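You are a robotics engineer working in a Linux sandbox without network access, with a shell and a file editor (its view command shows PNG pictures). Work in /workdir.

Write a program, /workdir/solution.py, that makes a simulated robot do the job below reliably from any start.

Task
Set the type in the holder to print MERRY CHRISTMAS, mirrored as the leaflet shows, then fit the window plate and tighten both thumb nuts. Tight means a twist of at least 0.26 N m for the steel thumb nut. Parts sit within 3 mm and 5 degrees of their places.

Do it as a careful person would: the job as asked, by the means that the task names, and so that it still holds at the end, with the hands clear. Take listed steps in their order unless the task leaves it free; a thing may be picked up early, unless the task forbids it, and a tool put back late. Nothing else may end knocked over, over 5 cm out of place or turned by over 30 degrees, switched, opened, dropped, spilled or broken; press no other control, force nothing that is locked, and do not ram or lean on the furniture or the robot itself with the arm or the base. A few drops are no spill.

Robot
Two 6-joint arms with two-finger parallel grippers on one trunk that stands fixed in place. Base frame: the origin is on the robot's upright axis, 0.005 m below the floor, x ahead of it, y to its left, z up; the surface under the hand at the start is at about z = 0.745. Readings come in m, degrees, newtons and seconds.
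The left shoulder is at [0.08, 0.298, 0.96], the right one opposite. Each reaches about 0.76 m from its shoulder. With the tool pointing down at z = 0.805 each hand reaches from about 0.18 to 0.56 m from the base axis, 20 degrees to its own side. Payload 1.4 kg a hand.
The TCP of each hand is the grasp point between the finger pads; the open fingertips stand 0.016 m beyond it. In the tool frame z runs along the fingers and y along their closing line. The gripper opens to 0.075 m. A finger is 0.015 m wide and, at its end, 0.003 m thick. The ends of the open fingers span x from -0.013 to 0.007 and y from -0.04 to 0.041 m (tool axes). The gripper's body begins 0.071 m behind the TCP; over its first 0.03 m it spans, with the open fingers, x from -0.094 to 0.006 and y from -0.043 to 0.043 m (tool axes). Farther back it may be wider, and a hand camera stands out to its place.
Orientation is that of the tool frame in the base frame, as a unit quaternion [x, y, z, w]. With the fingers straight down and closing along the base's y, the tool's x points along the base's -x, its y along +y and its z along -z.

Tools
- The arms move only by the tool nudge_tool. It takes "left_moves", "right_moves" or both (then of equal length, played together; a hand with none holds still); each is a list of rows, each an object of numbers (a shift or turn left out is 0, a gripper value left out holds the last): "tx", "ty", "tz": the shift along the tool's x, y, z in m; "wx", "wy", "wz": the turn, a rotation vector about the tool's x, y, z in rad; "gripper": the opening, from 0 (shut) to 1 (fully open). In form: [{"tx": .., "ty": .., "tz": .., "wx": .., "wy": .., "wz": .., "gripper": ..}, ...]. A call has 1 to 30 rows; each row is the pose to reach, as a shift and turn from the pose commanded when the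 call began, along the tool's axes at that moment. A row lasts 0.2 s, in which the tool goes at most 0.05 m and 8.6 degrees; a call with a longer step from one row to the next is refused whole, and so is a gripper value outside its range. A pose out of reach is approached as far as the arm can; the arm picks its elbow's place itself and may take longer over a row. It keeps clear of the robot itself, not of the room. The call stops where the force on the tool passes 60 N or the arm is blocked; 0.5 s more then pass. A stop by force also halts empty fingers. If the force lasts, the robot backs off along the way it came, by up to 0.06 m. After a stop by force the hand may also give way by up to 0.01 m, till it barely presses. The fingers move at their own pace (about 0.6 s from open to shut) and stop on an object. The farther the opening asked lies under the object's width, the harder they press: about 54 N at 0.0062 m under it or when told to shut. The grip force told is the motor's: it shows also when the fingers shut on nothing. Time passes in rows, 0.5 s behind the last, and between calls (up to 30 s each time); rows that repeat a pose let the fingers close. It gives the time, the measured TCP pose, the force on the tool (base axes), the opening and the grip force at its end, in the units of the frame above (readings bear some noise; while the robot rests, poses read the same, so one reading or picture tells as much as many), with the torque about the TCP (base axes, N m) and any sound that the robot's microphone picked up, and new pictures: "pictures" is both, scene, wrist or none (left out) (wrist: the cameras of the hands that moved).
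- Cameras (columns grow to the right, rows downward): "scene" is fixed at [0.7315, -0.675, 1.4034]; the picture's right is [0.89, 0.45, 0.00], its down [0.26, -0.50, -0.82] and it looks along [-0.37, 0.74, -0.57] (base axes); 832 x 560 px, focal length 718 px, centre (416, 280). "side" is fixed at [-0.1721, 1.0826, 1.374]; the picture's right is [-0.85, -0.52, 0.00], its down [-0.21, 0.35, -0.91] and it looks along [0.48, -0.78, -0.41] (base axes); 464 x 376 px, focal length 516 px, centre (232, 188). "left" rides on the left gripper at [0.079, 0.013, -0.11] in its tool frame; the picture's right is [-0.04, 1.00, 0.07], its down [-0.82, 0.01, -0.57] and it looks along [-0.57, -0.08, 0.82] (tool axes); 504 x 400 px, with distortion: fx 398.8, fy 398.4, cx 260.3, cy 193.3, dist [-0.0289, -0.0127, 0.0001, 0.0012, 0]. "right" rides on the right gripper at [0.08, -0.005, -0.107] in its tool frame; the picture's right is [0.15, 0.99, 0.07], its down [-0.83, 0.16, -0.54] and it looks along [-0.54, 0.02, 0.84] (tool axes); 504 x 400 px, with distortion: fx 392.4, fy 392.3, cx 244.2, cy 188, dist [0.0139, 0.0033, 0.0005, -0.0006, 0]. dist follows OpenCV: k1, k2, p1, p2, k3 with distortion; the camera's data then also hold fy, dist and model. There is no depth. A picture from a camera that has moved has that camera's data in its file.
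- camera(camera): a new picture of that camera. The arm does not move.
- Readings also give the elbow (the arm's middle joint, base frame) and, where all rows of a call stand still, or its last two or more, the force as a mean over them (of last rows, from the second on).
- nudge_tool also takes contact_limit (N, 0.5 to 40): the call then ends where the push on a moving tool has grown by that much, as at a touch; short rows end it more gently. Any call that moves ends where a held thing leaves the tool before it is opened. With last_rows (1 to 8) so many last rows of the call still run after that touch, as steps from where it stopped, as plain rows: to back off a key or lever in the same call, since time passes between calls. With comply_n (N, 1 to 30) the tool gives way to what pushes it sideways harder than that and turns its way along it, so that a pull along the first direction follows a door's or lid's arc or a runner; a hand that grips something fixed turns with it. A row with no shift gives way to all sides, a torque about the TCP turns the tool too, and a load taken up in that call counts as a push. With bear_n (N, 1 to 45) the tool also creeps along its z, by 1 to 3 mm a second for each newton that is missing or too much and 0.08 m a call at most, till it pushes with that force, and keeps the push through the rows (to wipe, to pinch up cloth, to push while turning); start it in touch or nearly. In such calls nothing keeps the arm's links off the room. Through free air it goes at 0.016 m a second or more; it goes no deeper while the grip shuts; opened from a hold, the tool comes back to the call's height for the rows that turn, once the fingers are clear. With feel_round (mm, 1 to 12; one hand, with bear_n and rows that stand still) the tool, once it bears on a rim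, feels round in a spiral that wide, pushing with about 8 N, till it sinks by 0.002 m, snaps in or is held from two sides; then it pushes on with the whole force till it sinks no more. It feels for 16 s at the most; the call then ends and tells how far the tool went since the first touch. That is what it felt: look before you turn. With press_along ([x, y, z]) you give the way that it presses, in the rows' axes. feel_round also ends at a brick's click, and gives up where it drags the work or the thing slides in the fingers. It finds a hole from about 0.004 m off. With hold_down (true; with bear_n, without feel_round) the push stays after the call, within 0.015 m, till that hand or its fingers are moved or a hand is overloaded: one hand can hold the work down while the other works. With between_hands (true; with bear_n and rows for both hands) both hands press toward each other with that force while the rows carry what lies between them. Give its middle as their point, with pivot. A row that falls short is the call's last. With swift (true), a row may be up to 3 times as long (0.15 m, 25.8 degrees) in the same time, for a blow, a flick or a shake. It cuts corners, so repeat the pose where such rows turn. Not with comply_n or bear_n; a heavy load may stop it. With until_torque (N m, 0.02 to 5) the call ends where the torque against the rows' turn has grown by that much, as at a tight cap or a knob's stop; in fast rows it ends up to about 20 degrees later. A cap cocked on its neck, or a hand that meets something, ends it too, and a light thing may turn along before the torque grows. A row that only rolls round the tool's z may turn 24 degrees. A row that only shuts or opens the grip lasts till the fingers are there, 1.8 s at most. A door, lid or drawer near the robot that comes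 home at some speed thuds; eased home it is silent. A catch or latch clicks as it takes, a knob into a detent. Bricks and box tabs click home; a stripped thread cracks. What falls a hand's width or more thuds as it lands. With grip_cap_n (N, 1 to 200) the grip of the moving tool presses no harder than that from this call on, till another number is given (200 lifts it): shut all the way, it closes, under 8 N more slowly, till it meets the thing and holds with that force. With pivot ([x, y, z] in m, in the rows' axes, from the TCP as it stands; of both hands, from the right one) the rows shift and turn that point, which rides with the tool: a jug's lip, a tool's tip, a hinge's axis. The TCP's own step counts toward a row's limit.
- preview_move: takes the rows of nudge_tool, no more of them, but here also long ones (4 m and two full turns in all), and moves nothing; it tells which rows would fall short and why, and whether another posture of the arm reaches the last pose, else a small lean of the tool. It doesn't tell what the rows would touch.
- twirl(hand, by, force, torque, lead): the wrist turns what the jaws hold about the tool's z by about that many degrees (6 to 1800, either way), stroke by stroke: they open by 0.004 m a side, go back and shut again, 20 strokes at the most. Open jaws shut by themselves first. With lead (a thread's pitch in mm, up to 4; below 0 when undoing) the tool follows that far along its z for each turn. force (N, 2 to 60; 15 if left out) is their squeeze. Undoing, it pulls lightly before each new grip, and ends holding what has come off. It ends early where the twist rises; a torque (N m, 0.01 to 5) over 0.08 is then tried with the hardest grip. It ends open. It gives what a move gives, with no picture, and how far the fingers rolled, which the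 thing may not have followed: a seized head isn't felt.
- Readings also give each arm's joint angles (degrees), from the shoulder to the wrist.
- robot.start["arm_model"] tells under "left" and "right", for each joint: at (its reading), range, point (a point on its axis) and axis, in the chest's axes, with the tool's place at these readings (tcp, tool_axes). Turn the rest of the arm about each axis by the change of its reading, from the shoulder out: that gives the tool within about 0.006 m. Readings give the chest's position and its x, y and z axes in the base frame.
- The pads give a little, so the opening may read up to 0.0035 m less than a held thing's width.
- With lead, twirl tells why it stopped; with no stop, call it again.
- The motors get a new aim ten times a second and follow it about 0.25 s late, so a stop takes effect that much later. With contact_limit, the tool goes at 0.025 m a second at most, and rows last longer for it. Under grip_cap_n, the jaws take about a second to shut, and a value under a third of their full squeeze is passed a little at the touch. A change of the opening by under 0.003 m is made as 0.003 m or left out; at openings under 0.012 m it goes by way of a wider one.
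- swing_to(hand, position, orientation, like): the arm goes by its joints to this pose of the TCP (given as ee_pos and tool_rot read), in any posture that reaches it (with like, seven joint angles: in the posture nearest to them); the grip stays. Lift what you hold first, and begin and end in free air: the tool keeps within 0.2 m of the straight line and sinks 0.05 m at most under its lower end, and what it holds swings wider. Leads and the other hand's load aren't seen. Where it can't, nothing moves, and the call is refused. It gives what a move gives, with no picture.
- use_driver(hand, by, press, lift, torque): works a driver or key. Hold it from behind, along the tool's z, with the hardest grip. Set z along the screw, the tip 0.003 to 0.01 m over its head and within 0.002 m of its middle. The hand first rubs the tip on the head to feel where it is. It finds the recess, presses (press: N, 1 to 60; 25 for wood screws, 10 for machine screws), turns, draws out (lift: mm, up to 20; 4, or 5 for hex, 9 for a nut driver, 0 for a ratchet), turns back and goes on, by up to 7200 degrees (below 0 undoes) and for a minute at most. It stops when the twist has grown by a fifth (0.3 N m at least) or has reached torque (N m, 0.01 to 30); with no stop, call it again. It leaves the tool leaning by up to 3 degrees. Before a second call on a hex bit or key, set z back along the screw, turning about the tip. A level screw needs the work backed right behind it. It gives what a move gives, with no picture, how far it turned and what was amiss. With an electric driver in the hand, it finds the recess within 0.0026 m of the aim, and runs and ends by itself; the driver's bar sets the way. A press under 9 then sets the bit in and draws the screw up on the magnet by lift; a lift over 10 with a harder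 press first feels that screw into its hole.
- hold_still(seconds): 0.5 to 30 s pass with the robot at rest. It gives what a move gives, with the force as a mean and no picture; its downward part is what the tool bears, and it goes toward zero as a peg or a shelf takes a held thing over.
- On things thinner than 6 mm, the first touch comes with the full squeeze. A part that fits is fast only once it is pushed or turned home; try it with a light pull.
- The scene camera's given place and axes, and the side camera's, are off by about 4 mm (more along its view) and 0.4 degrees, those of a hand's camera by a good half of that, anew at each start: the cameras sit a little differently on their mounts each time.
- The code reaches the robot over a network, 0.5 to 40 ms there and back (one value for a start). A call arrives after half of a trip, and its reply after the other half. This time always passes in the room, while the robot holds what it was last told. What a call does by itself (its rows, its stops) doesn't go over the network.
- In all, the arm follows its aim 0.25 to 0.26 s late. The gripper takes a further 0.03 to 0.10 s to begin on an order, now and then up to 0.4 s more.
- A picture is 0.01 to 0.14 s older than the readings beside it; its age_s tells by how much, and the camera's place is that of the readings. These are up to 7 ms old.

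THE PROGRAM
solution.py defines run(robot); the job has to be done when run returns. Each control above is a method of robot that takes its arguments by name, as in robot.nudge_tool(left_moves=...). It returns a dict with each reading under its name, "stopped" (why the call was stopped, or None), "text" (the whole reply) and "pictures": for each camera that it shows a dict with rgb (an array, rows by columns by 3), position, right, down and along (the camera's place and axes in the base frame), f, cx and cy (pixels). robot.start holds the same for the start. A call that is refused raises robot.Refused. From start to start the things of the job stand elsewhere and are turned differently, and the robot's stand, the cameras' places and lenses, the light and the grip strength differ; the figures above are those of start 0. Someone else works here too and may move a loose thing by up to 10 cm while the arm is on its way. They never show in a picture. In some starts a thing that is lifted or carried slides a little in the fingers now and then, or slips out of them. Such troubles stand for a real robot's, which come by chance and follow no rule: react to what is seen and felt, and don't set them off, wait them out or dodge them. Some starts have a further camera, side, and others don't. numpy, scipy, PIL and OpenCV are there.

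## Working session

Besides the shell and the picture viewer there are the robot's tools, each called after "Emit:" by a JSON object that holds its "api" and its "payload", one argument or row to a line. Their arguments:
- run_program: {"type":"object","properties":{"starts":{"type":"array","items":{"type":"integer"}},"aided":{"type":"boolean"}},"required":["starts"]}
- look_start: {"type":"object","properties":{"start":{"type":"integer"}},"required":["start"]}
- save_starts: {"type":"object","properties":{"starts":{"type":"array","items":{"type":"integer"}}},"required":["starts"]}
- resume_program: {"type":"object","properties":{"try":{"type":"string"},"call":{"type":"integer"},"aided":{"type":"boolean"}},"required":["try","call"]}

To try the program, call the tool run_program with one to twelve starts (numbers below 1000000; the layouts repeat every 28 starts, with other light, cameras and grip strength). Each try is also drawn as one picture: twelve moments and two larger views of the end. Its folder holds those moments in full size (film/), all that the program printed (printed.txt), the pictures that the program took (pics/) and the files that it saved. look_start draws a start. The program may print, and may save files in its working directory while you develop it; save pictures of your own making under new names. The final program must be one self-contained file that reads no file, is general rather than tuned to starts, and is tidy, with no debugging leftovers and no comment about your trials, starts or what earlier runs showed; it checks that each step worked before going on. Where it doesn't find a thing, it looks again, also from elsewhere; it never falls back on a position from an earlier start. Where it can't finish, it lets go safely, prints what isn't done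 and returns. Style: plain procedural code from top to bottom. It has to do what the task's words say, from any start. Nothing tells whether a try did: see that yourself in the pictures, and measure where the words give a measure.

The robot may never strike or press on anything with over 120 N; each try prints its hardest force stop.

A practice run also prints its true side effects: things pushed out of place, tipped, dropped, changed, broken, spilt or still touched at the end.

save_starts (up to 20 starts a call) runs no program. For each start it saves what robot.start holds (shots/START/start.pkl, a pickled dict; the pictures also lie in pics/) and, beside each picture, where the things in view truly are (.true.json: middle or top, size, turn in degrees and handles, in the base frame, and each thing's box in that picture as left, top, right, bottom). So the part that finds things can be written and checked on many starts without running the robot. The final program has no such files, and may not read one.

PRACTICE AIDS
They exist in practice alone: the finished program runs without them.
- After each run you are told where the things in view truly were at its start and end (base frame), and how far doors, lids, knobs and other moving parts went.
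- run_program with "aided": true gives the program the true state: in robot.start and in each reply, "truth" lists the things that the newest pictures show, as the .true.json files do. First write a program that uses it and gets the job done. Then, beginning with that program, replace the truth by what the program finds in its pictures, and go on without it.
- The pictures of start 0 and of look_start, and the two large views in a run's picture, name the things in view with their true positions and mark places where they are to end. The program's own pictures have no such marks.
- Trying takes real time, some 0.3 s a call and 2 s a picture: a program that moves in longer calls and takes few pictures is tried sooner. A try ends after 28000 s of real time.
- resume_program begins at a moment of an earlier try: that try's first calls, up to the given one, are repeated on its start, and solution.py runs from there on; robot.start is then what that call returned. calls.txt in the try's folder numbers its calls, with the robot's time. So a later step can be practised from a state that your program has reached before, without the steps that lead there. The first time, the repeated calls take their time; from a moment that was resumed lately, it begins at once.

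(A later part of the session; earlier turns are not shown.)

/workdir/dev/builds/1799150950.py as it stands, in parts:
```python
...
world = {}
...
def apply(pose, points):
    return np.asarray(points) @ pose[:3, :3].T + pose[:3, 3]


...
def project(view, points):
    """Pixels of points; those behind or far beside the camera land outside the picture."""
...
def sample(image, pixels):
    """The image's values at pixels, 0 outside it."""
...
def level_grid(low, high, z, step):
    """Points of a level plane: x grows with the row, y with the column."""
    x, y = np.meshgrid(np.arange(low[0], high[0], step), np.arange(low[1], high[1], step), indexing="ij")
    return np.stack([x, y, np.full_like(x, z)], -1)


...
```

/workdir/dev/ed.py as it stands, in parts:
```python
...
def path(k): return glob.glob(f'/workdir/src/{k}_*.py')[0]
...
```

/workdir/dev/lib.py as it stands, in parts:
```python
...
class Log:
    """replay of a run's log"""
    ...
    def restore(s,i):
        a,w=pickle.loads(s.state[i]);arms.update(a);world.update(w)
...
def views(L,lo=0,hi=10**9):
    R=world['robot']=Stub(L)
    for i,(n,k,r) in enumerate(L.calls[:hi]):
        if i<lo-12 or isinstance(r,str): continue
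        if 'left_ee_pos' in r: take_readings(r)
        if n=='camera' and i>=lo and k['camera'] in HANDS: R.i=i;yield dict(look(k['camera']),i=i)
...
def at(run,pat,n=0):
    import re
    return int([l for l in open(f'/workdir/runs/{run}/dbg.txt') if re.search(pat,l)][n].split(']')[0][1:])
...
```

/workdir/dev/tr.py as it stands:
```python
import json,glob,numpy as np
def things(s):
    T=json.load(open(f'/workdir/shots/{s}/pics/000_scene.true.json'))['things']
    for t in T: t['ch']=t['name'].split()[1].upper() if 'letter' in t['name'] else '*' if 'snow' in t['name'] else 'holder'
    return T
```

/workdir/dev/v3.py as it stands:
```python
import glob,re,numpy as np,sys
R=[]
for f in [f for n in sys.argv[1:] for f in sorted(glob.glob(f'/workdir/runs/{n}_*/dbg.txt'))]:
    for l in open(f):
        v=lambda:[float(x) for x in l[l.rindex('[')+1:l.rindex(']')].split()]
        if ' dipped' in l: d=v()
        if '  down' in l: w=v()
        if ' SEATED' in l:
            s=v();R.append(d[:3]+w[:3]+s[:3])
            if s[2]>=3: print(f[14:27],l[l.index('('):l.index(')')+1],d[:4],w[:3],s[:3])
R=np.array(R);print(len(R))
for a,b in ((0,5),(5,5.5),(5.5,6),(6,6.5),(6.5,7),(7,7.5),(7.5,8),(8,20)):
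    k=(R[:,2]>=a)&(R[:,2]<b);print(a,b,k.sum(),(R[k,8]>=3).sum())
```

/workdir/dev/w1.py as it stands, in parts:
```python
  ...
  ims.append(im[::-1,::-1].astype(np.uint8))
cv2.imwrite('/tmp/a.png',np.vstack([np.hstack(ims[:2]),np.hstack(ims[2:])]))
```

Emit:
{"api": "run_program", "payload": {
  "starts": [139,140,141,142,143,144,145,146,147,148],
  "aided": true
}}

```text
start 139: the program ran to its end; ended at 2651 s after 1335 calls; force stops 0; side effects: none; picture: runs/050_start139/film.png
truly, at the start (base frame, m): wooden type holder middle [0.495, 0.003, 0.759], turned -93.0 degrees; snowflake type block middle [0.297, 0.107, 0.747], turned 123.0 degrees; letter m type block middle [0.398, 0.048, 0.754], turned 64.0 degrees; letter e type block middle [0.392, -0.296, 0.754], turned -88.0 degrees; letter r type block middle [0.403, -0.243, 0.754], turned 104.0 degrees; letter r type block middle [0.307, 0.049, 0.747], turned 19.0 degrees; letter y type block middle [0.317, -0.116, 0.747], turned -63.0 degrees; snowflake type block middle [0.422, 0.014, 0.754], turned 102.0 degrees; letter c type block middle [0.402, 0.187, 0.754], turned 114.0 degrees; letter h type block middle [0.562, -0.3, 0.754], turned -171.0 degrees; letter r type block middle [0.251, 0.037, 0.747], turned -28.0 degrees; letter i type block middle [0.211, -0.083, 0.747], turned -152.0 degrees; letter s type block middle [0.469, 0.178, 0.754], turned 139.0 degrees; letter t type block middle [0.592, 0.316, 0.754], turned 89.0 degrees; letter m type block middle [0.576, 0.158, 0.754], turned 88.0 degrees; letter a type block middle [0.403, 0.102, 0.754], turned -96.0 degrees
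truly, at the end (base frame, m): wooden type holder middle [0.406, 0.0, 0.759], turned -90.0 degrees; snowflake type block middle [0.428, -0.055, 0.768], turned 90.0 degrees; letter m type block middle [0.428, -0.037, 0.768], turned -90.0 degrees; letter e type block middle [0.428, -0.02, 0.768], turned -90.0 degrees; letter r type block middle [0.428, 0.019, 0.768], turned -90.0 degrees; letter r type block middle [0.428, -0.001, 0.768], turned -90.0 degrees; letter y type block middle [0.428, 0.037, 0.768], turned -90.0 degrees; snowflake type block middle [0.428, 0.054, 0.768], turned -90.0 degrees; letter c type block middle [0.384, -0.073, 0.768], turned -90.0 degrees; letter h type block middle [0.384, -0.055, 0.768], turned -90.0 degrees; letter r type block middle [0.384, -0.037, 0.768], turned -90.0 degrees; letter i type block middle [0.384, -0.02, 0.768], turned -90.0 degrees; letter s type block middle [0.384, 0.072, 0.768], turned -90.0 degrees; letter t type block middle [0.384, 0.019, 0.768], turned -90.0 degrees; letter m type block middle [0.384, 0.037, 0.768], turned -90.0 degrees; letter a type block middle [0.384, 0.055, 0.768], turned -90.0 degrees
Done: finding the parts
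Done: setting the type
Done: fitting the plate
Done: tightening the thumb nuts
[[0.65, 0.72], [0.62, 0.68]]
undo left 1.00 1.09 0.99 0.97 w26 dz0.3
undo right 0.97 0.95 1.01 1.05 w26 dz-0.0
real 3680 cpu 58 MB 257

start 140: the program ran to its end; ended at 3012 s after 1579 calls; force stops 0; side effects: none; picture: runs/050_start140/film.png
truly, at the start (base frame, m): wooden type holder middle [0.527, 0.102, 0.771], turned -88.0 degrees; snowflake type block middle [0.42, -0.08, 0.759], turned -87.0 degrees; letter m type block middle [0.528, 0.399, 0.767], turned -105.0 degrees; letter e type block middle [0.721, 0.351, 0.756], turned -109.0 degrees; letter r type block middle [0.44, 0.469, 0.763], turned -25.0 degrees; letter r type block middle [0.518, -0.101, 0.767], turned 28.0 degrees; letter y type block middle [0.417, 0.232, 0.767], turned 169.0 degrees; snowflake type block middle [0.449, 0.024, 0.767], turned -116.0 degrees; letter c type block middle [0.59, -0.167, 0.767], turned -131.0 degrees; letter h type block middle [0.491, -0.065, 0.767], turned -107.0 degrees; letter r type block middle [0.427, 0.077, 0.767], turned 3.0 degrees; letter i type block middle [0.362, 0.049, 0.759], turned 135.0 degrees; letter s type block middle [0.321, 0.115, 0.759], turned 134.0 degrees; letter t type block middle [0.383, -0.128, 0.759], turned -110.0 degrees; letter m type block middle [0.357, 0.361, 0.759], turned -171.0 degrees; letter a type block middle [0.678, -0.041, 0.767], turned 6.0 degrees
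truly, at the end (base frame, m): wooden type holder middle [0.349, -0.016, 0.763], turned -87.0 degrees; snowflake type block middle [0.367, 0.036, 0.771], turned 94.0 degrees; letter m type block middle [0.327, 0.018, 0.771], turned -87.0 degrees; letter e type block middle [0.371, -0.031, 0.771], turned -87.0 degrees; letter r type block middle [0.369, -0.015, 0.771], turned -87.0 degrees; letter r type block middle [0.369, 0.003, 0.771], turned -87.0 degrees; letter y type block middle [0.367, 0.019, 0.771], turned -86.0 degrees; snowflake type block middle [0.373, -0.065, 0.771], turned 93.0 degrees; letter c type block middle [0.333, -0.084, 0.771], turned -87.0 degrees; letter h type block middle [0.332, -0.068, 0.771], turned -87.0 degrees; letter r type block middle [0.331, -0.051, 0.771], turned -87.0 degrees; letter i type block middle [0.33, -0.035, 0.771], turned -87.0 degrees; letter s type block middle [0.325, 0.05, 0.771], turned -86.0 degrees; letter t type block middle [0.328, 0.001, 0.771], turned -86.0 degrees; letter m type block middle [0.372, -0.048, 0.771], turned -87.0 degrees; letter a type block middle [0.326, 0.034, 0.771], turned -87.0 degrees
Done: finding the parts
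Done: setting the type
Done: fitting the plate
Done: tightening the thumb nuts
[[0.61, 0.68], [0.15, 0.13, 0.62, 0.68]]
undo left 0.83 0.94 1.04 0.93 w24 dz1.0
undo right 1.10 1.10 1.04 0.99 w24 dz-0.2
real 4155 cpu 70 MB 270

start 141: the program ran to its end; ended at 3421 s after 1787 calls; force stops 0; side effects: none; picture: runs/050_start141/film.png
truly, at the start (base frame, m): wooden type holder middle [0.572, -0.097, 0.759], turned -89.0 degrees; snowflake type block middle [0.365, -0.153, 0.747], turned 149.0 degrees; letter m type block middle [0.602, -0.423, 0.754], turned 37.0 degrees; letter e type block middle [0.482, -0.077, 0.754], turned 5.0 degrees; letter r type block middle [0.483, -0.217, 0.754], turned 106.0 degrees; letter r type block middle [0.361, -0.217, 0.747], turned 9.0 degrees; letter y type block middle [0.499, -0.44, 0.747], turned 69.0 degrees; snowflake type block middle [0.274, -0.015, 0.747], turned 177.0 degrees; letter c type block middle [0.518, 0.079, 0.754], turned 166.0 degrees; letter h type block middle [0.474, -0.334, 0.741], turned -3.0 degrees; letter r type block middle [0.704, -0.37, 0.754], turned -136.0 degrees; letter i type block middle [0.59, -0.308, 0.754], turned 4.0 degrees; letter s type block middle [0.248, 0.052, 0.747], turned 78.0 degrees; letter t type block middle [0.408, -0.199, 0.747], turned -90.0 degrees; letter m type block middle [0.366, -0.103, 0.747], turned -117.0 degrees; letter a type block middle [0.452, 0.018, 0.754], turned 151.0 degrees
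truly, at the end (base frame, m): wooden type holder middle [0.353, -0.014, 0.751], turned -80.0 degrees; snowflake type block middle [0.382, -0.062, 0.76], turned 99.0 degrees; letter m type block middle [0.327, 0.017, 0.76], turned -80.0 degrees; letter e type block middle [0.376, -0.029, 0.76], turned -81.0 degrees; letter r type block middle [0.37, 0.005, 0.76], turned -81.0 degrees; letter r type block middle [0.338, -0.053, 0.76], turned -80.0 degrees; letter y type block middle [0.368, 0.021, 0.76], turned -81.0 degrees; snowflake type block middle [0.365, 0.038, 0.76], turned 99.0 degrees; letter c type block middle [0.344, -0.086, 0.76], turned -80.0 degrees; letter h type block middle [0.341, -0.069, 0.76], turned -80.0 degrees; letter r type block middle [0.373, -0.012, 0.76], turned -81.0 degrees; letter i type block middle [0.335, -0.036, 0.76], turned 100.0 degrees; letter s type block middle [0.332, -0.017, 0.76], turned -81.0 degrees; letter t type block middle [0.329, 0.0, 0.76], turned -80.0 degrees; letter m type block middle [0.379, -0.046, 0.76], turned -80.0 degrees; letter a type block middle [0.324, 0.034, 0.76], turned -80.0 degrees
Done: finding the parts
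Done: setting the type
Done: fitting the plate
Done: tightening the thumb nuts
[[0.4, 0.4, 0.4, 0.35, 0.48, 0.43, 0.45, 0.52, 0.44], [0.48, 0.48, 0.44, 0.46]]
undo left 0.39 0.21 0.33 0.38 w24 dz-0.1
undo right 0.46 0.37 0.37 0.49 w24 dz-0.0
real 5089 cpu 71 MB 278

start 142: the program ran to its end; ended at 3060 s after 1542 calls; force stops 0; side effects: none; picture: runs/050_start142/film.png
truly, at the start (base frame, m): wooden type holder middle [0.534, 0.074, 0.774], turned -94.0 degrees; snowflake type block middle [0.378, 0.43, 0.762], turned 29.0 degrees; letter m type block middle [0.332, -0.057, 0.762], turned -74.0 degrees; letter e type block middle [0.703, 0.274, 0.755], turned 17.0 degrees; letter r type block middle [0.581, 0.386, 0.769], turned 2.0 degrees; letter r type block middle [0.623, -0.065, 0.769], turned 177.0 degrees; letter y type block middle [0.345, 0.128, 0.762], turned -128.0 degrees; snowflake type block middle [0.344, 0.252, 0.755], turned -126.0 degrees; letter c type block middle [0.45, 0.046, 0.769], turned -168.0 degrees; letter h type block middle [0.337, -0.192, 0.762], turned 52.0 degrees; letter r type block middle [0.373, 0.03, 0.762], turned 76.0 degrees; letter i type block middle [0.362, -0.126, 0.762], turned -155.0 degrees; letter s type block middle [0.363, 0.22, 0.765], turned 90.0 degrees; letter t type block middle [0.567, -0.265, 0.755], turned -74.0 degrees; letter m type block middle [0.313, 0.309, 0.762], turned -30.0 degrees; letter a type block middle [0.42, 0.125, 0.769], turned 173.0 degrees
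truly, at the end (base frame, m): wooden type holder middle [0.369, 0.0, 0.766], turned -75.0 degrees; snowflake type block middle [0.406, -0.048, 0.775], turned -75.0 degrees; letter m type block middle [0.401, -0.03, 0.775], turned -75.0 degrees; letter e type block middle [0.396, -0.013, 0.775], turned -75.0 degrees; letter r type block middle [0.358, -0.043, 0.775], turned -75.0 degrees; letter r type block middle [0.391, 0.005, 0.775], turned -75.0 degrees; letter y type block middle [0.381, 0.042, 0.775], turned -75.0 degrees; snowflake type block middle [0.376, 0.06, 0.775], turned 105.0 degrees; letter c type block middle [0.367, -0.078, 0.775], turned -75.0 degrees; letter h type block middle [0.363, -0.06, 0.775], turned -75.0 degrees; letter r type block middle [0.385, 0.025, 0.775], turned -75.0 degrees; letter i type block middle [0.353, -0.025, 0.775], turned -75.0 degrees; letter s type block middle [0.328, 0.066, 0.775], turned -75.0 degrees; letter t type block middle [0.343, 0.013, 0.775], turned -74.0 degrees; letter m type block middle [0.338, 0.031, 0.775], turned -74.0 degrees; letter a type block middle [0.333, 0.048, 0.775], turned -75.0 degrees
Done: finding the parts
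Done: setting the type
Done: fitting the plate
Done: tightening the thumb nuts
[[0.59, 0.64], [0.63, 0.7]]
undo left 0.74 0.80 0.76 0.87 w26 dz0.2
undo right 0.80 0.80 0.90 1.01 w26 dz0.0
real 3663 cpu 71 MB 274

start 143: the program ran to its end; ended at 2513 s after 1272 calls; force stops 0; side effects: none; picture: runs/050_start143/film.png
truly, at the start (base frame, m): wooden type holder middle [0.517, 0.015, 0.775], turned -79.0 degrees; snowflake type block middle [0.331, 0.006, 0.763], turned 150.0 degrees; letter m type block middle [0.291, -0.235, 0.763], turned 101.0 degrees; letter e type block middle [0.475, -0.31, 0.771], turned -9.0 degrees; letter r type block middle [0.338, -0.142, 0.763], turned 36.0 degrees; letter r type block middle [0.279, -0.161, 0.763], turned -44.0 degrees; letter y type block middle [0.316, -0.076, 0.763], turned 131.0 degrees; snowflake type block middle [0.478, 0.24, 0.771], turned 172.0 degrees; letter c type block middle [0.416, 0.003, 0.771], turned 31.0 degrees; letter h type block middle [0.306, 0.084, 0.763], turned -167.0 degrees; letter r type block middle [0.414, 0.271, 0.771], turned 32.0 degrees; letter i type block middle [0.411, 0.312, 0.771], turned 93.0 degrees; letter s type block middle [0.405, 0.044, 0.771], turned 176.0 degrees; letter t type block middle [0.629, 0.231, 0.771], turned -18.0 degrees; letter m type block middle [0.359, 0.182, 0.771], turned 102.0 degrees; letter a type block middle [0.661, -0.253, 0.771], turned 14.0 degrees
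truly, at the end (base frame, m): wooden type holder middle [0.429, -0.001, 0.775], turned -80.0 degrees; snowflake type block middle [0.441, 0.052, 0.784], turned 99.0 degrees; letter m type block middle [0.456, -0.032, 0.784], turned -80.0 degrees; letter e type block middle [0.453, -0.016, 0.784], turned -79.0 degrees; letter r type block middle [0.45, 0.001, 0.784], turned -79.0 degrees; letter r type block middle [0.416, -0.04, 0.784], turned -80.0 degrees; letter y type block middle [0.444, 0.035, 0.784], turned -80.0 degrees; snowflake type block middle [0.459, -0.049, 0.784], turned 100.0 degrees; letter c type block middle [0.422, -0.073, 0.784], turned -80.0 degrees; letter h type block middle [0.418, -0.056, 0.784], turned -80.0 degrees; letter r type block middle [0.447, 0.019, 0.784], turned -80.0 degrees; letter i type block middle [0.413, -0.023, 0.784], turned 100.0 degrees; letter s type block middle [0.397, 0.063, 0.784], turned -80.0 degrees; letter t type block middle [0.406, 0.013, 0.784], turned -80.0 degrees; letter m type block middle [0.403, 0.03, 0.784], turned -80.0 degrees; letter a type block middle [0.4, 0.047, 0.784], turned -80.0 degrees
Done: finding the parts
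Done: setting the type
Done: fitting the plate
Done: tightening the thumb nuts
[[0.6, 0.63], [0.59, 0.61]]
undo left 0.56 0.54 0.48 0.52 w24 dz1.0
undo right 0.51 0.58 0.52 0.48 w24 dz-0.0
real 3624 cpu 59 MB 249

start 144: the program ran to its end; ended at 2975 s after 1489 calls; force stops 0; side effects: none; picture: runs/050_start144/film.png
truly, at the start (base frame, m): wooden type holder middle [0.514, -0.075, 0.758], turned -108.0 degrees; snowflake type block middle [0.306, -0.024, 0.746], turned 153.0 degrees; letter m type block middle [0.565, -0.352, 0.753], turned 157.0 degrees; letter e type block middle [0.588, 0.253, 0.753], turned 151.0 degrees; letter r type block middle [0.356, 0.118, 0.746], turned 154.0 degrees; letter r type block middle [0.322, -0.193, 0.746], turned 81.0 degrees; letter y type block middle [0.282, -0.231, 0.746], turned -74.0 degrees; snowflake type block middle [0.453, 0.037, 0.753], turned 69.0 degrees; letter c type block middle [0.616, 0.264, 0.753], turned -16.0 degrees; letter h type block middle [0.396, -0.142, 0.753], turned 120.0 degrees; letter r type block middle [0.444, -0.035, 0.753], turned 97.0 degrees; letter i type block middle [0.421, -0.088, 0.753], turned 7.0 degrees; letter s type block middle [0.407, -0.27, 0.753], turned 110.0 degrees; letter t type block middle [0.522, 0.256, 0.753], turned 72.0 degrees; letter m type block middle [0.386, -0.039, 0.746], turned 89.0 degrees; letter a type block middle [0.714, 0.136, 0.753], turned -60.0 degrees
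truly, at the end (base frame, m): wooden type holder middle [0.372, 0.009, 0.75], turned -105.0 degrees; snowflake type block middle [0.379, -0.048, 0.759], turned 75.0 degrees; letter m type block middle [0.384, -0.031, 0.759], turned -105.0 degrees; letter e type block middle [0.388, -0.014, 0.759], turned -104.0 degrees; letter r type block middle [0.342, -0.021, 0.759], turned -104.0 degrees; letter r type block middle [0.393, 0.005, 0.759], turned -104.0 degrees; letter y type block middle [0.402, 0.039, 0.759], turned -105.0 degrees; snowflake type block middle [0.406, 0.055, 0.759], turned 75.0 degrees; letter c type block middle [0.334, -0.054, 0.759], turned -104.0 degrees; letter h type block middle [0.338, -0.038, 0.759], turned -105.0 degrees; letter r type block middle [0.397, 0.022, 0.759], turned -105.0 degrees; letter i type block middle [0.347, -0.004, 0.759], turned 76.0 degrees; letter s type block middle [0.369, 0.083, 0.759], turned -105.0 degrees; letter t type block middle [0.357, 0.033, 0.759], turned -105.0 degrees; letter m type block middle [0.361, 0.05, 0.759], turned -105.0 degrees; letter a type block middle [0.365, 0.067, 0.759], turned -105.0 degrees
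Done: finding the parts
Done: setting the type
Done: fitting the plate
Done: tightening the thumb nuts
[[0.6, 0.65], [0.6, 0.62]]
undo left 1.07 1.01 1.00 1.02 w25 dz-0.0
undo right 1.09 1.06 1.04 0.97 w25 dz0.2
real 3819 cpu 70 MB 239

start 145: the program ran to its end; ended at 2730 s after 1444 calls; force stops 0; side effects: none; picture: runs/050_start145/film.png
truly, at the start (base frame, m): wooden type holder middle [0.6, -0.037, 0.766], turned -76.0 degrees; snowflake type block middle [0.61, 0.183, 0.761], turned -76.0 degrees; letter m type block middle [0.439, -0.39, 0.754], turned -60.0 degrees; letter e type block middle [0.566, 0.272, 0.761], turned -81.0 degrees; letter r type block middle [0.457, 0.007, 0.761], turned -160.0 degrees; letter r type block middle [0.414, -0.153, 0.754], turned -21.0 degrees; letter y type block middle [0.463, -0.412, 0.748], turned -170.0 degrees; snowflake type block middle [0.481, 0.215, 0.761], turned 142.0 degrees; letter c type block middle [0.428, 0.28, 0.761], turned -127.0 degrees; letter h type block middle [0.698, -0.264, 0.761], turned -154.0 degrees; letter r type block middle [0.49, 0.31, 0.748], turned -73.0 degrees; letter i type block middle [0.353, -0.181, 0.754], turned -44.0 degrees; letter s type block middle [0.364, 0.12, 0.754], turned 33.0 degrees; letter t type block middle [0.699, -0.316, 0.761], turned 5.0 degrees; letter m type block middle [0.355, -0.023, 0.754], turned 150.0 degrees; letter a type block middle [0.512, -0.087, 0.761], turned -132.0 degrees
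truly, at the end (base frame, m): wooden type holder middle [0.391, -0.005, 0.759], turned -86.0 degrees; snowflake type block middle [0.409, 0.051, 0.767], turned -86.0 degrees; letter m type block middle [0.415, -0.04, 0.767], turned -86.0 degrees; letter e type block middle [0.414, -0.022, 0.767], turned -86.0 degrees; letter r type block middle [0.372, -0.043, 0.767], turned -86.0 degrees; letter r type block middle [0.413, -0.002, 0.767], turned -86.0 degrees; letter y type block middle [0.41, 0.033, 0.767], turned -86.0 degrees; snowflake type block middle [0.417, -0.058, 0.767], turned 94.0 degrees; letter c type block middle [0.374, -0.078, 0.767], turned -86.0 degrees; letter h type block middle [0.373, -0.061, 0.767], turned -86.0 degrees; letter r type block middle [0.412, 0.015, 0.767], turned -86.0 degrees; letter i type block middle [0.371, -0.025, 0.767], turned -86.0 degrees; letter s type block middle [0.369, -0.008, 0.767], turned -86.0 degrees; letter t type block middle [0.368, 0.013, 0.767], turned -86.0 degrees; letter m type block middle [0.367, 0.031, 0.767], turned -86.0 degrees; letter a type block middle [0.366, 0.049, 0.767], turned -86.0 degrees
Done: finding the parts
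Done: setting the type
Done: fitting the plate
Done: tightening the thumb nuts
[[0.55, 0.61, 0.62], [0.61, 0.61]]
undo left 0.42 0.54 0.60 0.43 w26 dz0.5
undo right 0.41 0.44 0.59 0.49 w26 dz0.1
real 4231 cpu 59 MB 278

start 146: the program ran to its end; ended at 2797 s after 1475 calls; force stops 0; side effects: none; picture: runs/050_start146/film.png
truly, at the start (base frame, m): wooden type holder middle [0.537, -0.063, 0.766], turned -85.0 degrees; snowflake type block middle [0.347, -0.131, 0.754], turned 81.0 degrees; letter m type block middle [0.332, -0.066, 0.754], turned -136.0 degrees; letter e type block middle [0.555, 0.148, 0.762], turned -178.0 degrees; letter r type block middle [0.423, -0.058, 0.762], turned 123.0 degrees; letter r type block middle [0.431, 0.088, 0.762], turned -180.0 degrees; letter y type block middle [0.281, -0.241, 0.754], turned -29.0 degrees; snowflake type block middle [0.409, 0.234, 0.753], turned 163.0 degrees; letter c type block middle [0.478, 0.203, 0.762], turned -21.0 degrees; letter h type block middle [0.605, 0.23, 0.762], turned 78.0 degrees; letter r type block middle [0.591, -0.378, 0.762], turned 53.0 degrees; letter i type block middle [0.392, -0.254, 0.762], turned -74.0 degrees; letter s type block middle [0.459, -0.289, 0.762], turned 72.0 degrees; letter t type block middle [0.291, -0.146, 0.754], turned -88.0 degrees; letter m type block middle [0.418, -0.123, 0.762], turned 90.0 degrees; letter a type block middle [0.436, 0.008, 0.762], turned 110.0 degrees
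truly, at the end (base frame, m): wooden type holder middle [0.344, 0.005, 0.759], turned -96.0 degrees; snowflake type block middle [0.371, 0.055, 0.767], turned -96.0 degrees; letter m type block middle [0.327, 0.042, 0.767], turned -96.0 degrees; letter e type block middle [0.363, -0.017, 0.767], turned -96.0 degrees; letter r type block middle [0.367, 0.021, 0.767], turned -96.0 degrees; letter r type block middle [0.319, -0.03, 0.767], turned -96.0 degrees; letter y type block middle [0.369, 0.038, 0.767], turned -96.0 degrees; snowflake type block middle [0.359, -0.051, 0.767], turned 84.0 degrees; letter c type block middle [0.315, -0.064, 0.767], turned -96.0 degrees; letter h type block middle [0.317, -0.047, 0.767], turned -96.0 degrees; letter r type block middle [0.365, 0.003, 0.767], turned -96.0 degrees; letter i type block middle [0.321, -0.012, 0.767], turned 83.0 degrees; letter s type block middle [0.323, 0.007, 0.767], turned -96.0 degrees; letter t type block middle [0.325, 0.025, 0.767], turned -96.0 degrees; letter m type block middle [0.361, -0.034, 0.767], turned -96.0 degrees; letter a type block middle [0.329, 0.06, 0.767], turned -97.0 degrees
Done: finding the parts
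Done: setting the type
Done: fitting the plate
Done: tightening the thumb nuts
[[0.51, 0.52, 0.54, 0.46], [0.62, 0.5, 0.57]]
undo left 0.36 0.43 0.41 0.41 w25 dz-0.0
undo right 0.44 0.42 0.36 0.50 w25 dz-0.3
real 3968 cpu 64 MB 270

start 147: the program ran to its end; ended at 2744 s after 1416 calls; force stops 0; side effects: none; picture: runs/050_start147/film.png
truly, at the start (base frame, m): wooden type holder middle [0.49, -0.079, 0.756], turned -107.0 degrees; snowflake type block middle [0.286, 0.199, 0.744], turned -127.0 degrees; letter m type block middle [0.313, -0.235, 0.744], turned -89.0 degrees; letter e type block middle [0.534, -0.282, 0.752], turned -31.0 degrees; letter r type block middle [0.342, 0.14, 0.744], turned 132.0 degrees; letter r type block middle [0.348, -0.031, 0.744], turned 171.0 degrees; letter y type block middle [0.291, -0.362, 0.744], turned -152.0 degrees; snowflake type block middle [0.377, 0.142, 0.739], turned -58.0 degrees; letter c type block middle [0.407, -0.366, 0.752], turned -161.0 degrees; letter h type block middle [0.559, 0.065, 0.752], turned -160.0 degrees; letter r type block middle [0.392, 0.27, 0.744], turned -43.0 degrees; letter i type block middle [0.439, -0.456, 0.744], turned -58.0 degrees; letter s type block middle [0.422, -0.038, 0.752], turned -108.0 degrees; letter t type block middle [0.379, -0.053, 0.739], turned -13.0 degrees; letter m type block middle [0.369, 0.032, 0.744], turned -35.0 degrees; letter a type block middle [0.514, 0.172, 0.752], turned 160.0 degrees
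truly, at the end (base frame, m): wooden type holder middle [0.337, 0.007, 0.749], turned -91.0 degrees; snowflake type block middle [0.358, 0.057, 0.757], turned -91.0 degrees; letter m type block middle [0.317, 0.041, 0.757], turned -90.0 degrees; letter e type block middle [0.357, -0.011, 0.757], turned -91.0 degrees; letter r type block middle [0.357, 0.024, 0.757], turned -91.0 degrees; letter r type block middle [0.317, -0.025, 0.757], turned -91.0 degrees; letter y type block middle [0.358, 0.041, 0.757], turned -91.0 degrees; snowflake type block middle [0.357, -0.043, 0.757], turned -91.0 degrees; letter c type block middle [0.316, -0.06, 0.757], turned -91.0 degrees; letter h type block middle [0.317, -0.043, 0.757], turned -91.0 degrees; letter r type block middle [0.357, 0.007, 0.757], turned -90.0 degrees; letter i type block middle [0.317, -0.009, 0.757], turned 89.0 degrees; letter s type block middle [0.318, 0.074, 0.757], turned -90.0 degrees; letter t type block middle [0.317, 0.024, 0.757], turned -90.0 degrees; letter m type block middle [0.357, -0.027, 0.757], turned -91.0 degrees; letter a type block middle [0.318, 0.057, 0.757], turned -90.0 degrees
Done: finding the parts
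Done: setting the type
Done: fitting the plate
Done: tightening the thumb nuts
[[0.6, 0.63], [0.6, 0.63]]
undo left 1.10 1.01 1.02 1.06 w24 dz0.1
undo right 0.91 0.87 0.82 0.77 w24 dz-0.2
real 3405 cpu 63 MB 245

start 148: the program ran to its end; ended at 2506 s after 1305 calls; force stops 0; side effects: none; picture: runs/050_start148/film.png
truly, at the start (base frame, m): wooden type holder middle [0.558, -0.045, 0.761], turned -90.0 degrees; snowflake type block middle [0.412, -0.041, 0.749], turned 42.0 degrees; letter m type block middle [0.314, -0.231, 0.749], turned -103.0 degrees; letter e type block middle [0.631, 0.142, 0.757], turned -71.0 degrees; letter r type block middle [0.267, 0.153, 0.749], turned 52.0 degrees; letter r type block middle [0.471, 0.076, 0.757], turned -32.0 degrees; letter y type block middle [0.544, -0.222, 0.757], turned 107.0 degrees; snowflake type block middle [0.446, -0.269, 0.757], turned -160.0 degrees; letter c type block middle [0.685, 0.251, 0.757], turned 16.0 degrees; letter h type block middle [0.509, -0.322, 0.757], turned -154.0 degrees; letter r type block middle [0.543, 0.273, 0.757], turned 18.0 degrees; letter i type block middle [0.434, -0.383, 0.749], turned -158.0 degrees; letter s type block middle [0.4, 0.106, 0.749], turned -135.0 degrees; letter t type block middle [0.388, 0.021, 0.749], turned 10.0 degrees; letter m type block middle [0.294, 0.265, 0.749], turned -130.0 degrees; letter a type block middle [0.575, -0.281, 0.757], turned 75.0 degrees
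truly, at the end (base frame, m): wooden type holder middle [0.373, 0.008, 0.753], turned -94.0 degrees; snowflake type block middle [0.39, -0.045, 0.762], turned -94.0 degrees; letter m type block middle [0.391, -0.028, 0.762], turned -94.0 degrees; letter e type block middle [0.392, -0.012, 0.762], turned -94.0 degrees; letter r type block middle [0.35, -0.026, 0.762], turned -94.0 degrees; letter r type block middle [0.395, 0.024, 0.762], turned -94.0 degrees; letter y type block middle [0.396, 0.04, 0.762], turned -94.0 degrees; snowflake type block middle [0.397, 0.057, 0.762], turned -94.0 degrees; letter c type block middle [0.348, -0.059, 0.762], turned -94.0 degrees; letter h type block middle [0.349, -0.043, 0.762], turned -94.0 degrees; letter r type block middle [0.393, 0.005, 0.762], turned -93.0 degrees; letter s type block middle [0.357, 0.076, 0.762], turned -94.0 degrees; letter t type block middle [0.354, 0.025, 0.762], turned -93.0 degrees; letter m type block middle [0.355, 0.043, 0.762], turned -94.0 degrees; letter a type block middle [0.356, 0.059, 0.762], turned -94.0 degrees; letter s type block middle [0.353, 0.008, 0.762], turned -94.0 degrees
Done: finding the parts
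Done: setting the type
Done: fitting the plate
Done: tightening the thumb nuts
[[0.08, 0.6, 0.66], [0.62, 0.63]]
undo left 1.02 1.06 1.01 0.91 w24 dz-0.2
undo right 0.89 1.05 1.05 1.00 w24 dz0.0
real 3582 cpu 51 MB 258
```

```bash
cd /workdir/dev; cat sum.sh; bash sum.sh 050 | cut -c1-220; python v3.py 050 047
```

```text
#!/bin/bash
for d in /workdir/runs/$1_*; do echo -n "${d##*start}: "; for p in TAKE "inspected.*None$" again "FIND ALL" DOUBT UNSEATED SHIFT SEATED EASE RAKE "MARK slid" "MARK plate" "MARK nut" "MARK screwed" STOPPED; do n=$(grep -cE " $p" $d/dbg.txt); [ $n -gt 0 ] && echo -n "${p##* }=$n "; done; echo; done | sed 's/inspected.\*None\$/none/'
139: TAKE=33 none=6 again=2 SHIFT=2 SEATED=16 slid=1 plate=1 nut=2 screwed=1 
140: TAKE=39 none=5 again=1 SHIFT=2 SEATED=21 slid=1 plate=1 nut=2 screwed=1 
141: TAKE=36 none=10 again=2 DOUBT=11 SHIFT=3 SEATED=16 slid=1 plate=1 nut=2 screwed=1 
142: TAKE=39 none=6 again=4 DOUBT=6 SHIFT=3 SEATED=16 slid=1 plate=1 nut=2 screwed=1 STOPPED=1 
143: TAKE=28 none=6 again=1 DOUBT=3 SHIFT=2 SEATED=16 slid=1 plate=1 nut=2 screwed=1 
144: TAKE=37 none=10 again=5 SHIFT=2 SEATED=16 slid=1 plate=1 nut=2 screwed=1 
145: TAKE=36 none=3 again=3 SEATED=16 slid=1 plate=1 nut=2 screwed=1 
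146: TAKE=37 none=5 again=5 SHIFT=2 SEATED=16 RAKE=1 slid=1 plate=1 nut=2 screwed=1 
147: TAKE=33 none=6 again=3 SHIFT=7 SEATED=16 slid=1 plate=1 nut=2 screwed=1 
148: TAKE=31 none=1 again=1 SHIFT=2 SEATED=16 slid=1 plate=1 nut=2 screwed=1 
050_start140/ (1, 7) [3.83, 2.63, 6.32, 9.06] [2.19, 2.2, 4.92] [2.5, 2.5, 7.27]
050_start140/ (0, 3) [-0.6, 3.14, 8.34, 8.67] [-0.31, 2.74, 7.67] [-0.78, 2.84, 10.04]
050_start140/ (0, 3) [-0.3, 1.41, 5.04, 8.86] [-0.22, 0.04, 4.44] [-1.18, -0.06, 4.22]
050_start140/ (0, 3) [0.99, 4.12, 6.22, 8.76] [0.11, 2.92, 5.56] [0.52, 3.01, 7.38]
050_start140/ (0, 3) [-1.32, -0.04, 6.42, 8.75] [-1.03, -2.21, 2.73] [-1.48, -0.04, 3.82]
047_start89/d (0, 2) [-3.5, 2.33, 6.59, 8.54] [1.88, -0.26, 6.51] [2.3, -1.13, 5.8]
047_start89/d (0, 2) [-3.55, 0.61, 5.02, 8.66] [1.54, -0.35, 4.86] [1.25, -0.76, 6.86]
047_start89/d (0, 2) [-3.46, 1.94, 5.42, 8.53] [0.83, -0.01, 5.21] [0.53, -1.52, 6.34]
047_start89/d (0, 2) [-5.57, 0.03, 5.3, 9.19] [2.06, -1.21, 4.5] [1.17, -1.04, 6.38]
325
0 5 46 0
5 5.5 60 4
5.5 6 57 0
6 6.5 98 3
6.5 7 52 1
7 7.5 11 0
7.5 8 0 0
8 20 1 1
```

View /workdir/runs/050_start148/film.png

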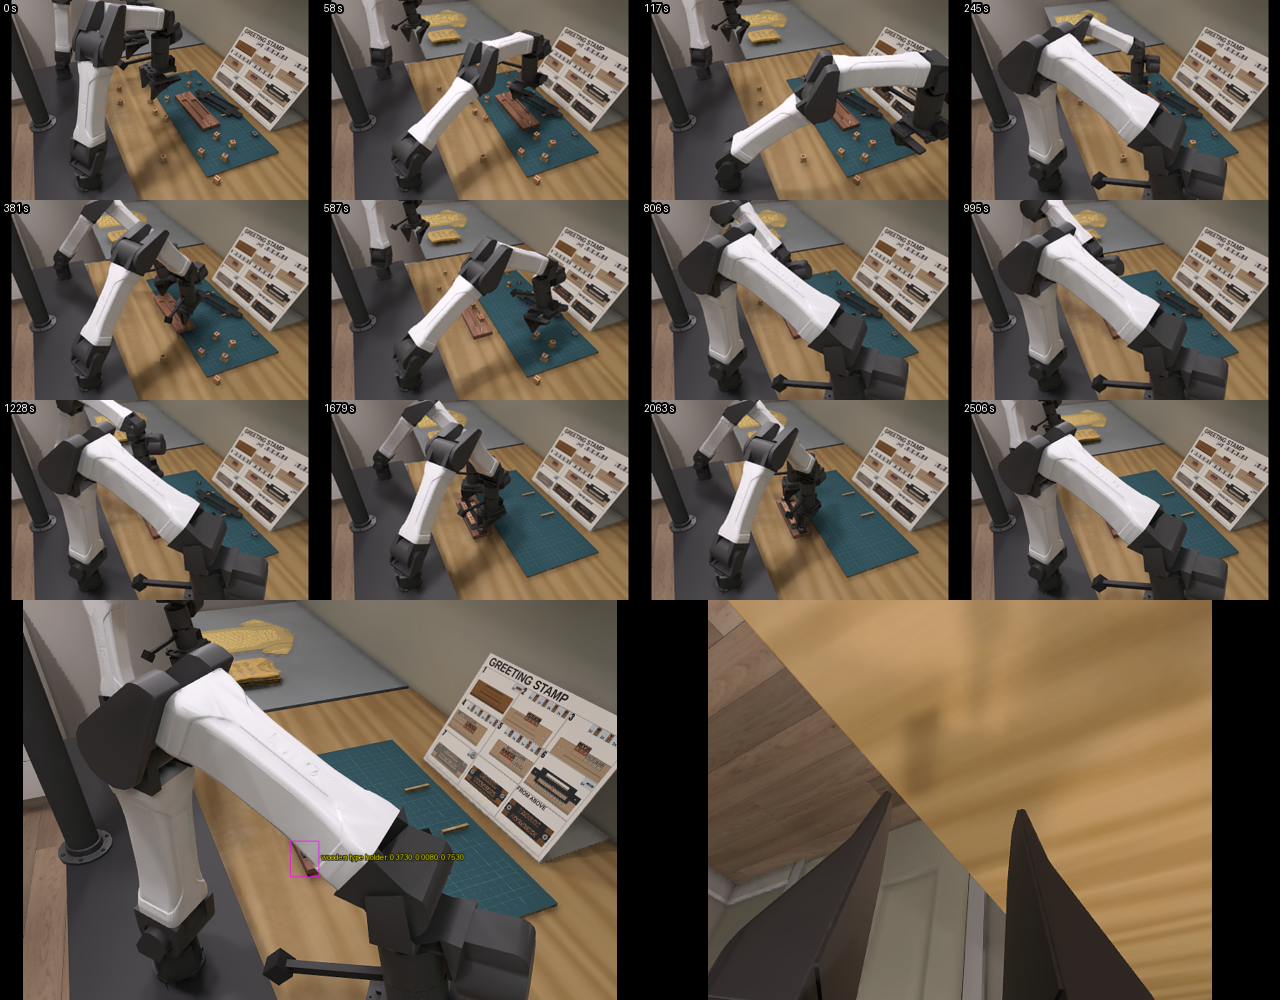

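```bash
cd /workdir/dev; cat > w2.py <<'E'
from lib import *
import lib
ims=[]
for d in sorted(glob.glob(f'/workdir/runs/{sys.argv[1]}_*')):
    run=os.path.basename(d);L=Log(run);i=at(run,'MARK end');L.restore(i)
    v=next(views(L,i));u=world['unit']
    g=apply(world['holder']['pose'],level_grid((-150,-60),(150,60),15,0.5)*u)
    im=sample(v['rgb'],project(v,g)).transpose(1,0,2)[::-1,:,::-1].clip(0,255).astype(np.uint8).copy()
    cv2.putText(im,run,(3,14),0,.5,(0,255,255));ims.append(im)
ims+=[ims[0]*0]*(len(ims)%2)
cv2.imwrite('/tmp/a.png',np.vstack([np.hstack(ims[k:k+2]) for k in range(0,len(ims),2)]))
E
python w2.py 050
```

```text
(no output)
```

View /tmp/a.png

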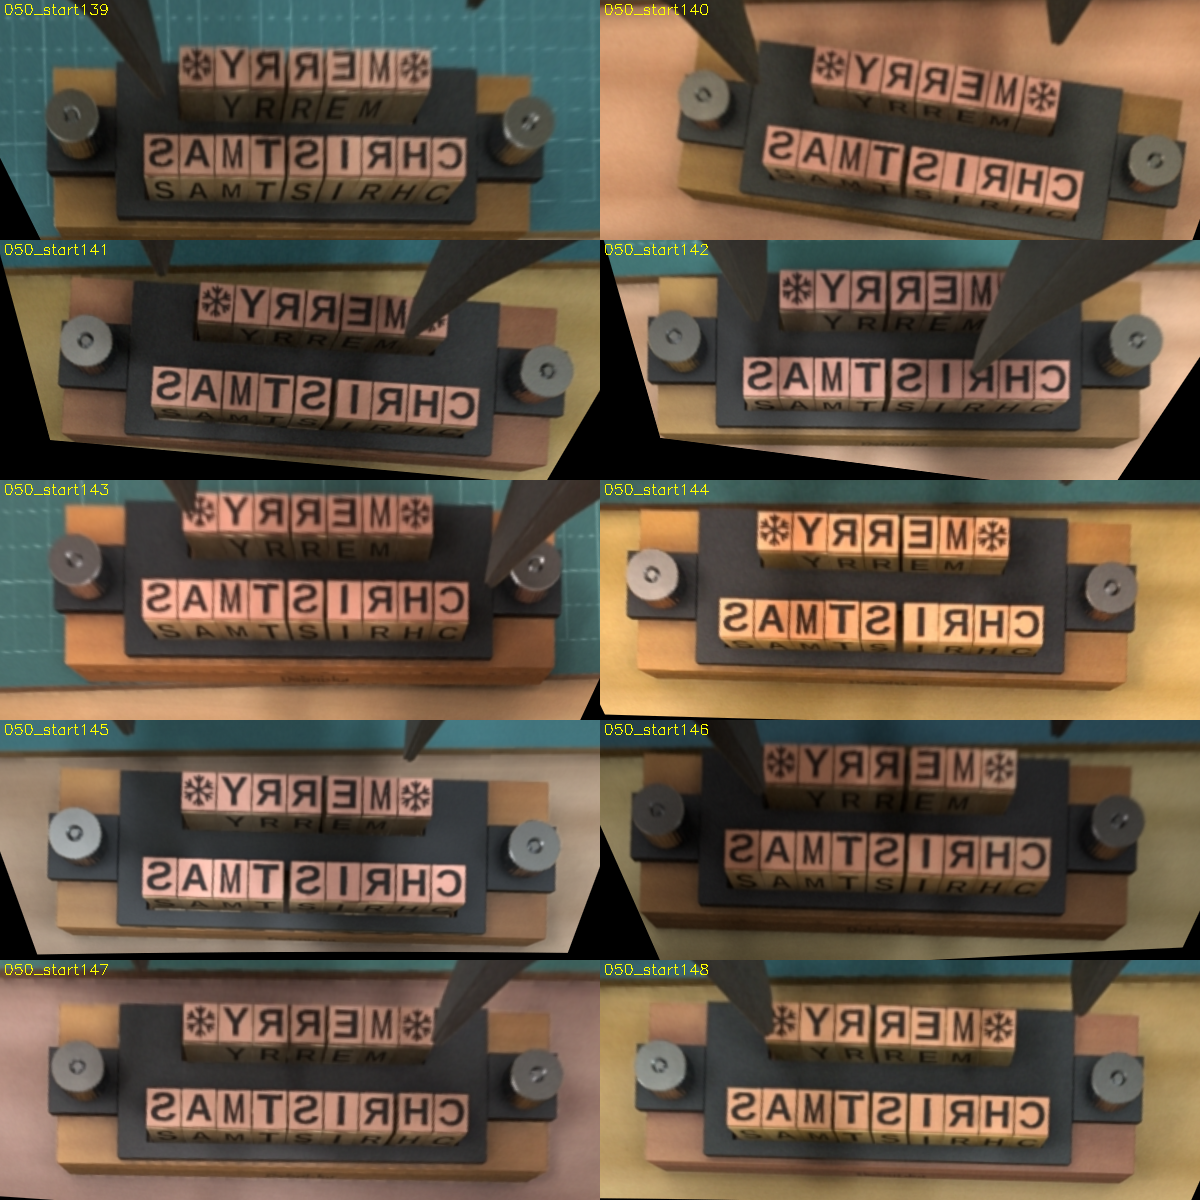

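```bash
cd /workdir; grep -H "SAID\|STOPPED" runs/050_*/dbg.txt | cut -c1-230 | head -20; for s in 142 144 146; do echo == $s; grep -v "steer\|sight\|standing\|lying\|   nut\|busy" runs/050_start$s/dbg.txt | grep -B5 -A1 "  again" | cut -c1-150; done
```

```text
runs/050_start142/dbg.txt:[726] STOPPED stopped in row 9 (right hand): the held thing left the tool; the commanded pose is now the measured one
runs/050_start142/dbg.txt:[726] SAID nudge_tool {'stopped in row 9 (right hand)': 'the held thing left the tool; the commanded pose is now the measured one'}
runs/050_start148/dbg.txt:[544] SAID nudge_tool {'left hand out of reach, approached as far as the arm can': "row 3 (row 3: the arm would meet the robot's body; short by 0.006 m and 0.0 degrees)"}
== 142
[604] TAKE block None [337.01 253.64 747.93] left 1.61 to [300. 400. 740.] lean 50
[606]   confirm block 0.585 [ 2.1   1.92  5.03  0.01 -0.63 -0.34]
[610]   gripped 19.5 25.6
[614]   held 0.53 [-1.5  -0.19  1.62  0.44  0.05  0.06]
[618]   confirm block 0.635 [ 2.88  5.28 -0.39  3.71  0.81 -0.1 ]
[618]   again
[624]   inspected [303.09 404.32 760.  ] ('block', '*', np.float64(0.6074915995197373), array([300.74, 400.5 , 754.95]), np.float64(0.6267287350684407
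--
[716] TAKE block None [ 565.72 -263.82  748.86] right 0.756 to [ 442.57 -214.6   749.07] lean 15
[719]   confirm block 0.581 [-0.5  -1.58  0.79 -0.78  1.32 -0.5 ]
[724]   gripped 19.8 25.6
[726] STOPPED stopped in row 9 (right hand): the held thing left the tool; the commanded pose is now the measured one
[726] SAID nudge_tool {'stopped in row 9 (right hand)': 'the held thing left the tool; the commanded pose is now the measured one'}
[726]   again
[734]   inspected [ 524.83 -250.98  760.  ] None
--
[769] TAKE block None [380.   354.72 760.14] left 0.802 to [360. 500. 740.] lean 40
[771]   confirm block 0.64 [-2.18 -4.63 -1.47 -1.22  0.49 -0.23]
[775]   gripped 19.8 25.6
[778]   held 0.602 [ 2.73  0.32 -3.27 -0.55  2.04 -0.34]
[782]   confirm block 0.544 [ 2.97  1.91  0.17 -1.66  1.79 -1.19]
[782]   again
[789]   inspected [363.44 502.33 760.  ] ('block', 'E', np.float64(0.702050261562726), array([364.79, 503.68, 755.02]), np.float64(0.6279247586867158)
--
[935] TAKE block None [ 440.74 -199.11  747.36] left 1.38 to [320.   220.   742.54] lean 50
[939]   confirm block 0.564 [-0.58 -2.5   5.73 -0.26  0.75  0.14]
[944]   gripped 17.5 18.1
[948]   held 0.455 [-8.57  0.06  1.41  0.38 -8.43 -0.42]
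[952]   confirm block 0.601 [-2.76 -0.38 -0.23  0.44 -0.04  7.37]
[952]   again
[958]   inspected [317.24 219.5  760.  ] ('block', 'T', np.float64(0.651118035059623), array([318.11, 221.45, 755.35]), np.float64(0.200613571308214))
== 144
[167] FOUND EMRRRMSH*AT*YIC? 2 0.645
[167] MARK finding the parts
[167] IN WAY ['M', 'R', 'R', 'H', '*', '*', 'I'] [0.35 0.   0.76]
[167] TAKE block M [385.12 -39.86 754.49] right 0.271 to [ 280. -440.  740.] lean 0.0213
[170]   confirm block 0.0931 [  0.35  -3.63   0.41   0.68  -0.21 -10.23]
[170]   again
[177]   inspected [385.12 -39.86 760.  ] None
--
[713]   confirm block 0.547 [ 3.66  2.97  0.27 -0.4   0.5   0.17]
[718]   centre 0.557 3.38
[721]   gripped 21.3 21.7
[724]   held 0.486 [ 1.4   0.48 -6.1   0.21  4.78 -0.15]
[728]   confirm block 0.353 [ 0.38  0.63  4.96 -0.55  0.34 -5.21]
[728]   again
[734]   inspected [440. 280. 760.] ('block', None, np.float64(0.737495360670064), array([466.02, 277.89, 748.47]), np.float64(90.18936992697223))
--
[748] TAKE block None [440.61 200.74 748.02] right 1.26 to [ 280.   -440.    741.19] lean 40
[752]   confirm block 0.604 [1.98 1.47 1.66 1.23 0.21 0.26]
[758]   gripped 18.6 24.2
[762]   held 0.614 [-1.88  0.75  2.28 -0.51  0.35 -0.16]
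[766]   confirm block 0.6 [ 0.4   1.23 -2.15  2.15 -0.19 -0.07]
[766]   again
[773]   inspected [ 280.36 -439.3   760.  ] ('block', 'A', np.float64(0.6867952914163894), array([ 277.66, -440.55,  754.26]), np.float64(0.3214449256
--
[879] TAKE block None [ 288.41 -445.71  754.05] right 2.01 to [ 400.   -500.    742.41] lean 35
[881]   confirm block 0.497 [-5.91  3.57  2.74  0.21 -0.25 -0.81]
[884]   gripped 16.7 17.2
[887]   held 0.531 [ 2.23 -0.37  1.35  2.67 -0.61 -6.45]
[891]   confirm block 0.399 [-4.62 -0.15 -3.63  0.5   1.09  5.93]
[891]   again
[898]   inspected [ 395.65 -500.25  760.  ] ('block', None, np.float64(0.5861623203053193), array([ 402.42, -496.4 ,  750.26]), np.float64(98.08626889
--
[898] TAKE block None [ 402.42 -496.4   750.26] right 3.9 to [ 400.   -500.    742.41] lean 35
[900]   confirm block 0.631 [-0.3  -0.12 -1.98  0.46 -1.01 -0.49]
[903]   gripped 16.7 19.9
[906]   held 0.503 [ 1.76 -0.05  0.69  0.13  0.51 -0.89]
[910]   confirm block 0.57 [-0.79 -1.61  0.83  0.73  0.01 -0.88]
[910]   again
[917]   inspected [ 399.21 -501.79  760.  ] ('block', 'S', np.float64(0.6916004449548856), array([ 396.31, -503.28,  753.37]), np.float64(0.3129048475
== 146
[659] TAKE block None [403.13 235.09 753.5 ] left 0.632 to [380.  200.  741.2] lean 15
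[662]   confirm block 0.63 [ 0.52 -1.72  0.2  -0.25 -0.19 -0.82]
[666]   gripped 18.6 24.3
[669]   held 0.491 [ 2.82 -0.07 -3.28  0.3   0.6  -0.13]
[673]   confirm block 0.502 [ 5.46 -1.49  1.05 -0.71  0.44 -1.61]
[673]   again
[680]   inspected [385.57 198.68 760.  ] ('block', '*', np.float64(0.6170089629290588), array([384.41, 200.37, 754.2 ]), np.float64(0.4424546899389227
--
[921]   confirm holder 0.622 [ 0.49 -0.55 -0.    0.   -0.   -0.13]
[924]   sinks [-0.52  0.26  1.28]
[929] MARK nut
[929] TAKE nut None [727.45 133.97 752.82] left 3.96 to [376.19 201.79 748.14] lean 54
[932]   confirm nut 0.326 [-0.9  -2.03 -2.98 -0.01  0.02  0.02]
[932]   again
[939]   inspected [727.45 133.97 760.  ] ('nut', None, np.float64(0.6923600243324719), array([728.58, 132.29, 752.82]), np.float64(41.518576808451606)
[939] MARK shunted
[939] TAKE nut None [728.58 132.29 752.82] left 4.63 to [375.83 200.35 748.14] lean 54
[941]   confirm nut 0.296 [ 4.13  7.47  1.9  -0.01  0.    0.01]
[941]   again
[948]   inspected [728.58 132.29 760.  ] ('nut', None, np.float64(0.7289649535141104), array([729.65, 133.15, 751.5 ]), np.float64(41.867345982939646)
[948] MARK shunted
[948] TAKE nut None [729.65 133.15 751.5 ] left 6.38 to [376.18 201.78 748.3 ] lean 52
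[950]   confirm nut 0.463 [-0.88 -4.17 -1.11 -0.02  0.01  0.02]
[958]   centre 0.568 -0.107
[960]   gripped 0 26.3
[962]   again
[969]   inspected [728.77 128.98 760.  ] ('nut', None, np.float64(0.6841430847190507), array([728.15, 133.86, 753.39]), np.float64(42.06436415565844))
[969] MARK shunted
[969] RAKE nut [728.15 133.86 753.39] [-18.5   82.38 -56.66 -70.19   4.83 -96.88]
[972]   confirm nut 0.678 [ 0.46 -0.58  0.42 -0.   -0.01 -0.  ]
[976]   again
[983]   inspected [728.61 133.28 760.  ] ('nut', None, np.float64(0.7490004490495725), array([729.49, 132.13, 750.34]), np.float64(16.559718528143144)
```

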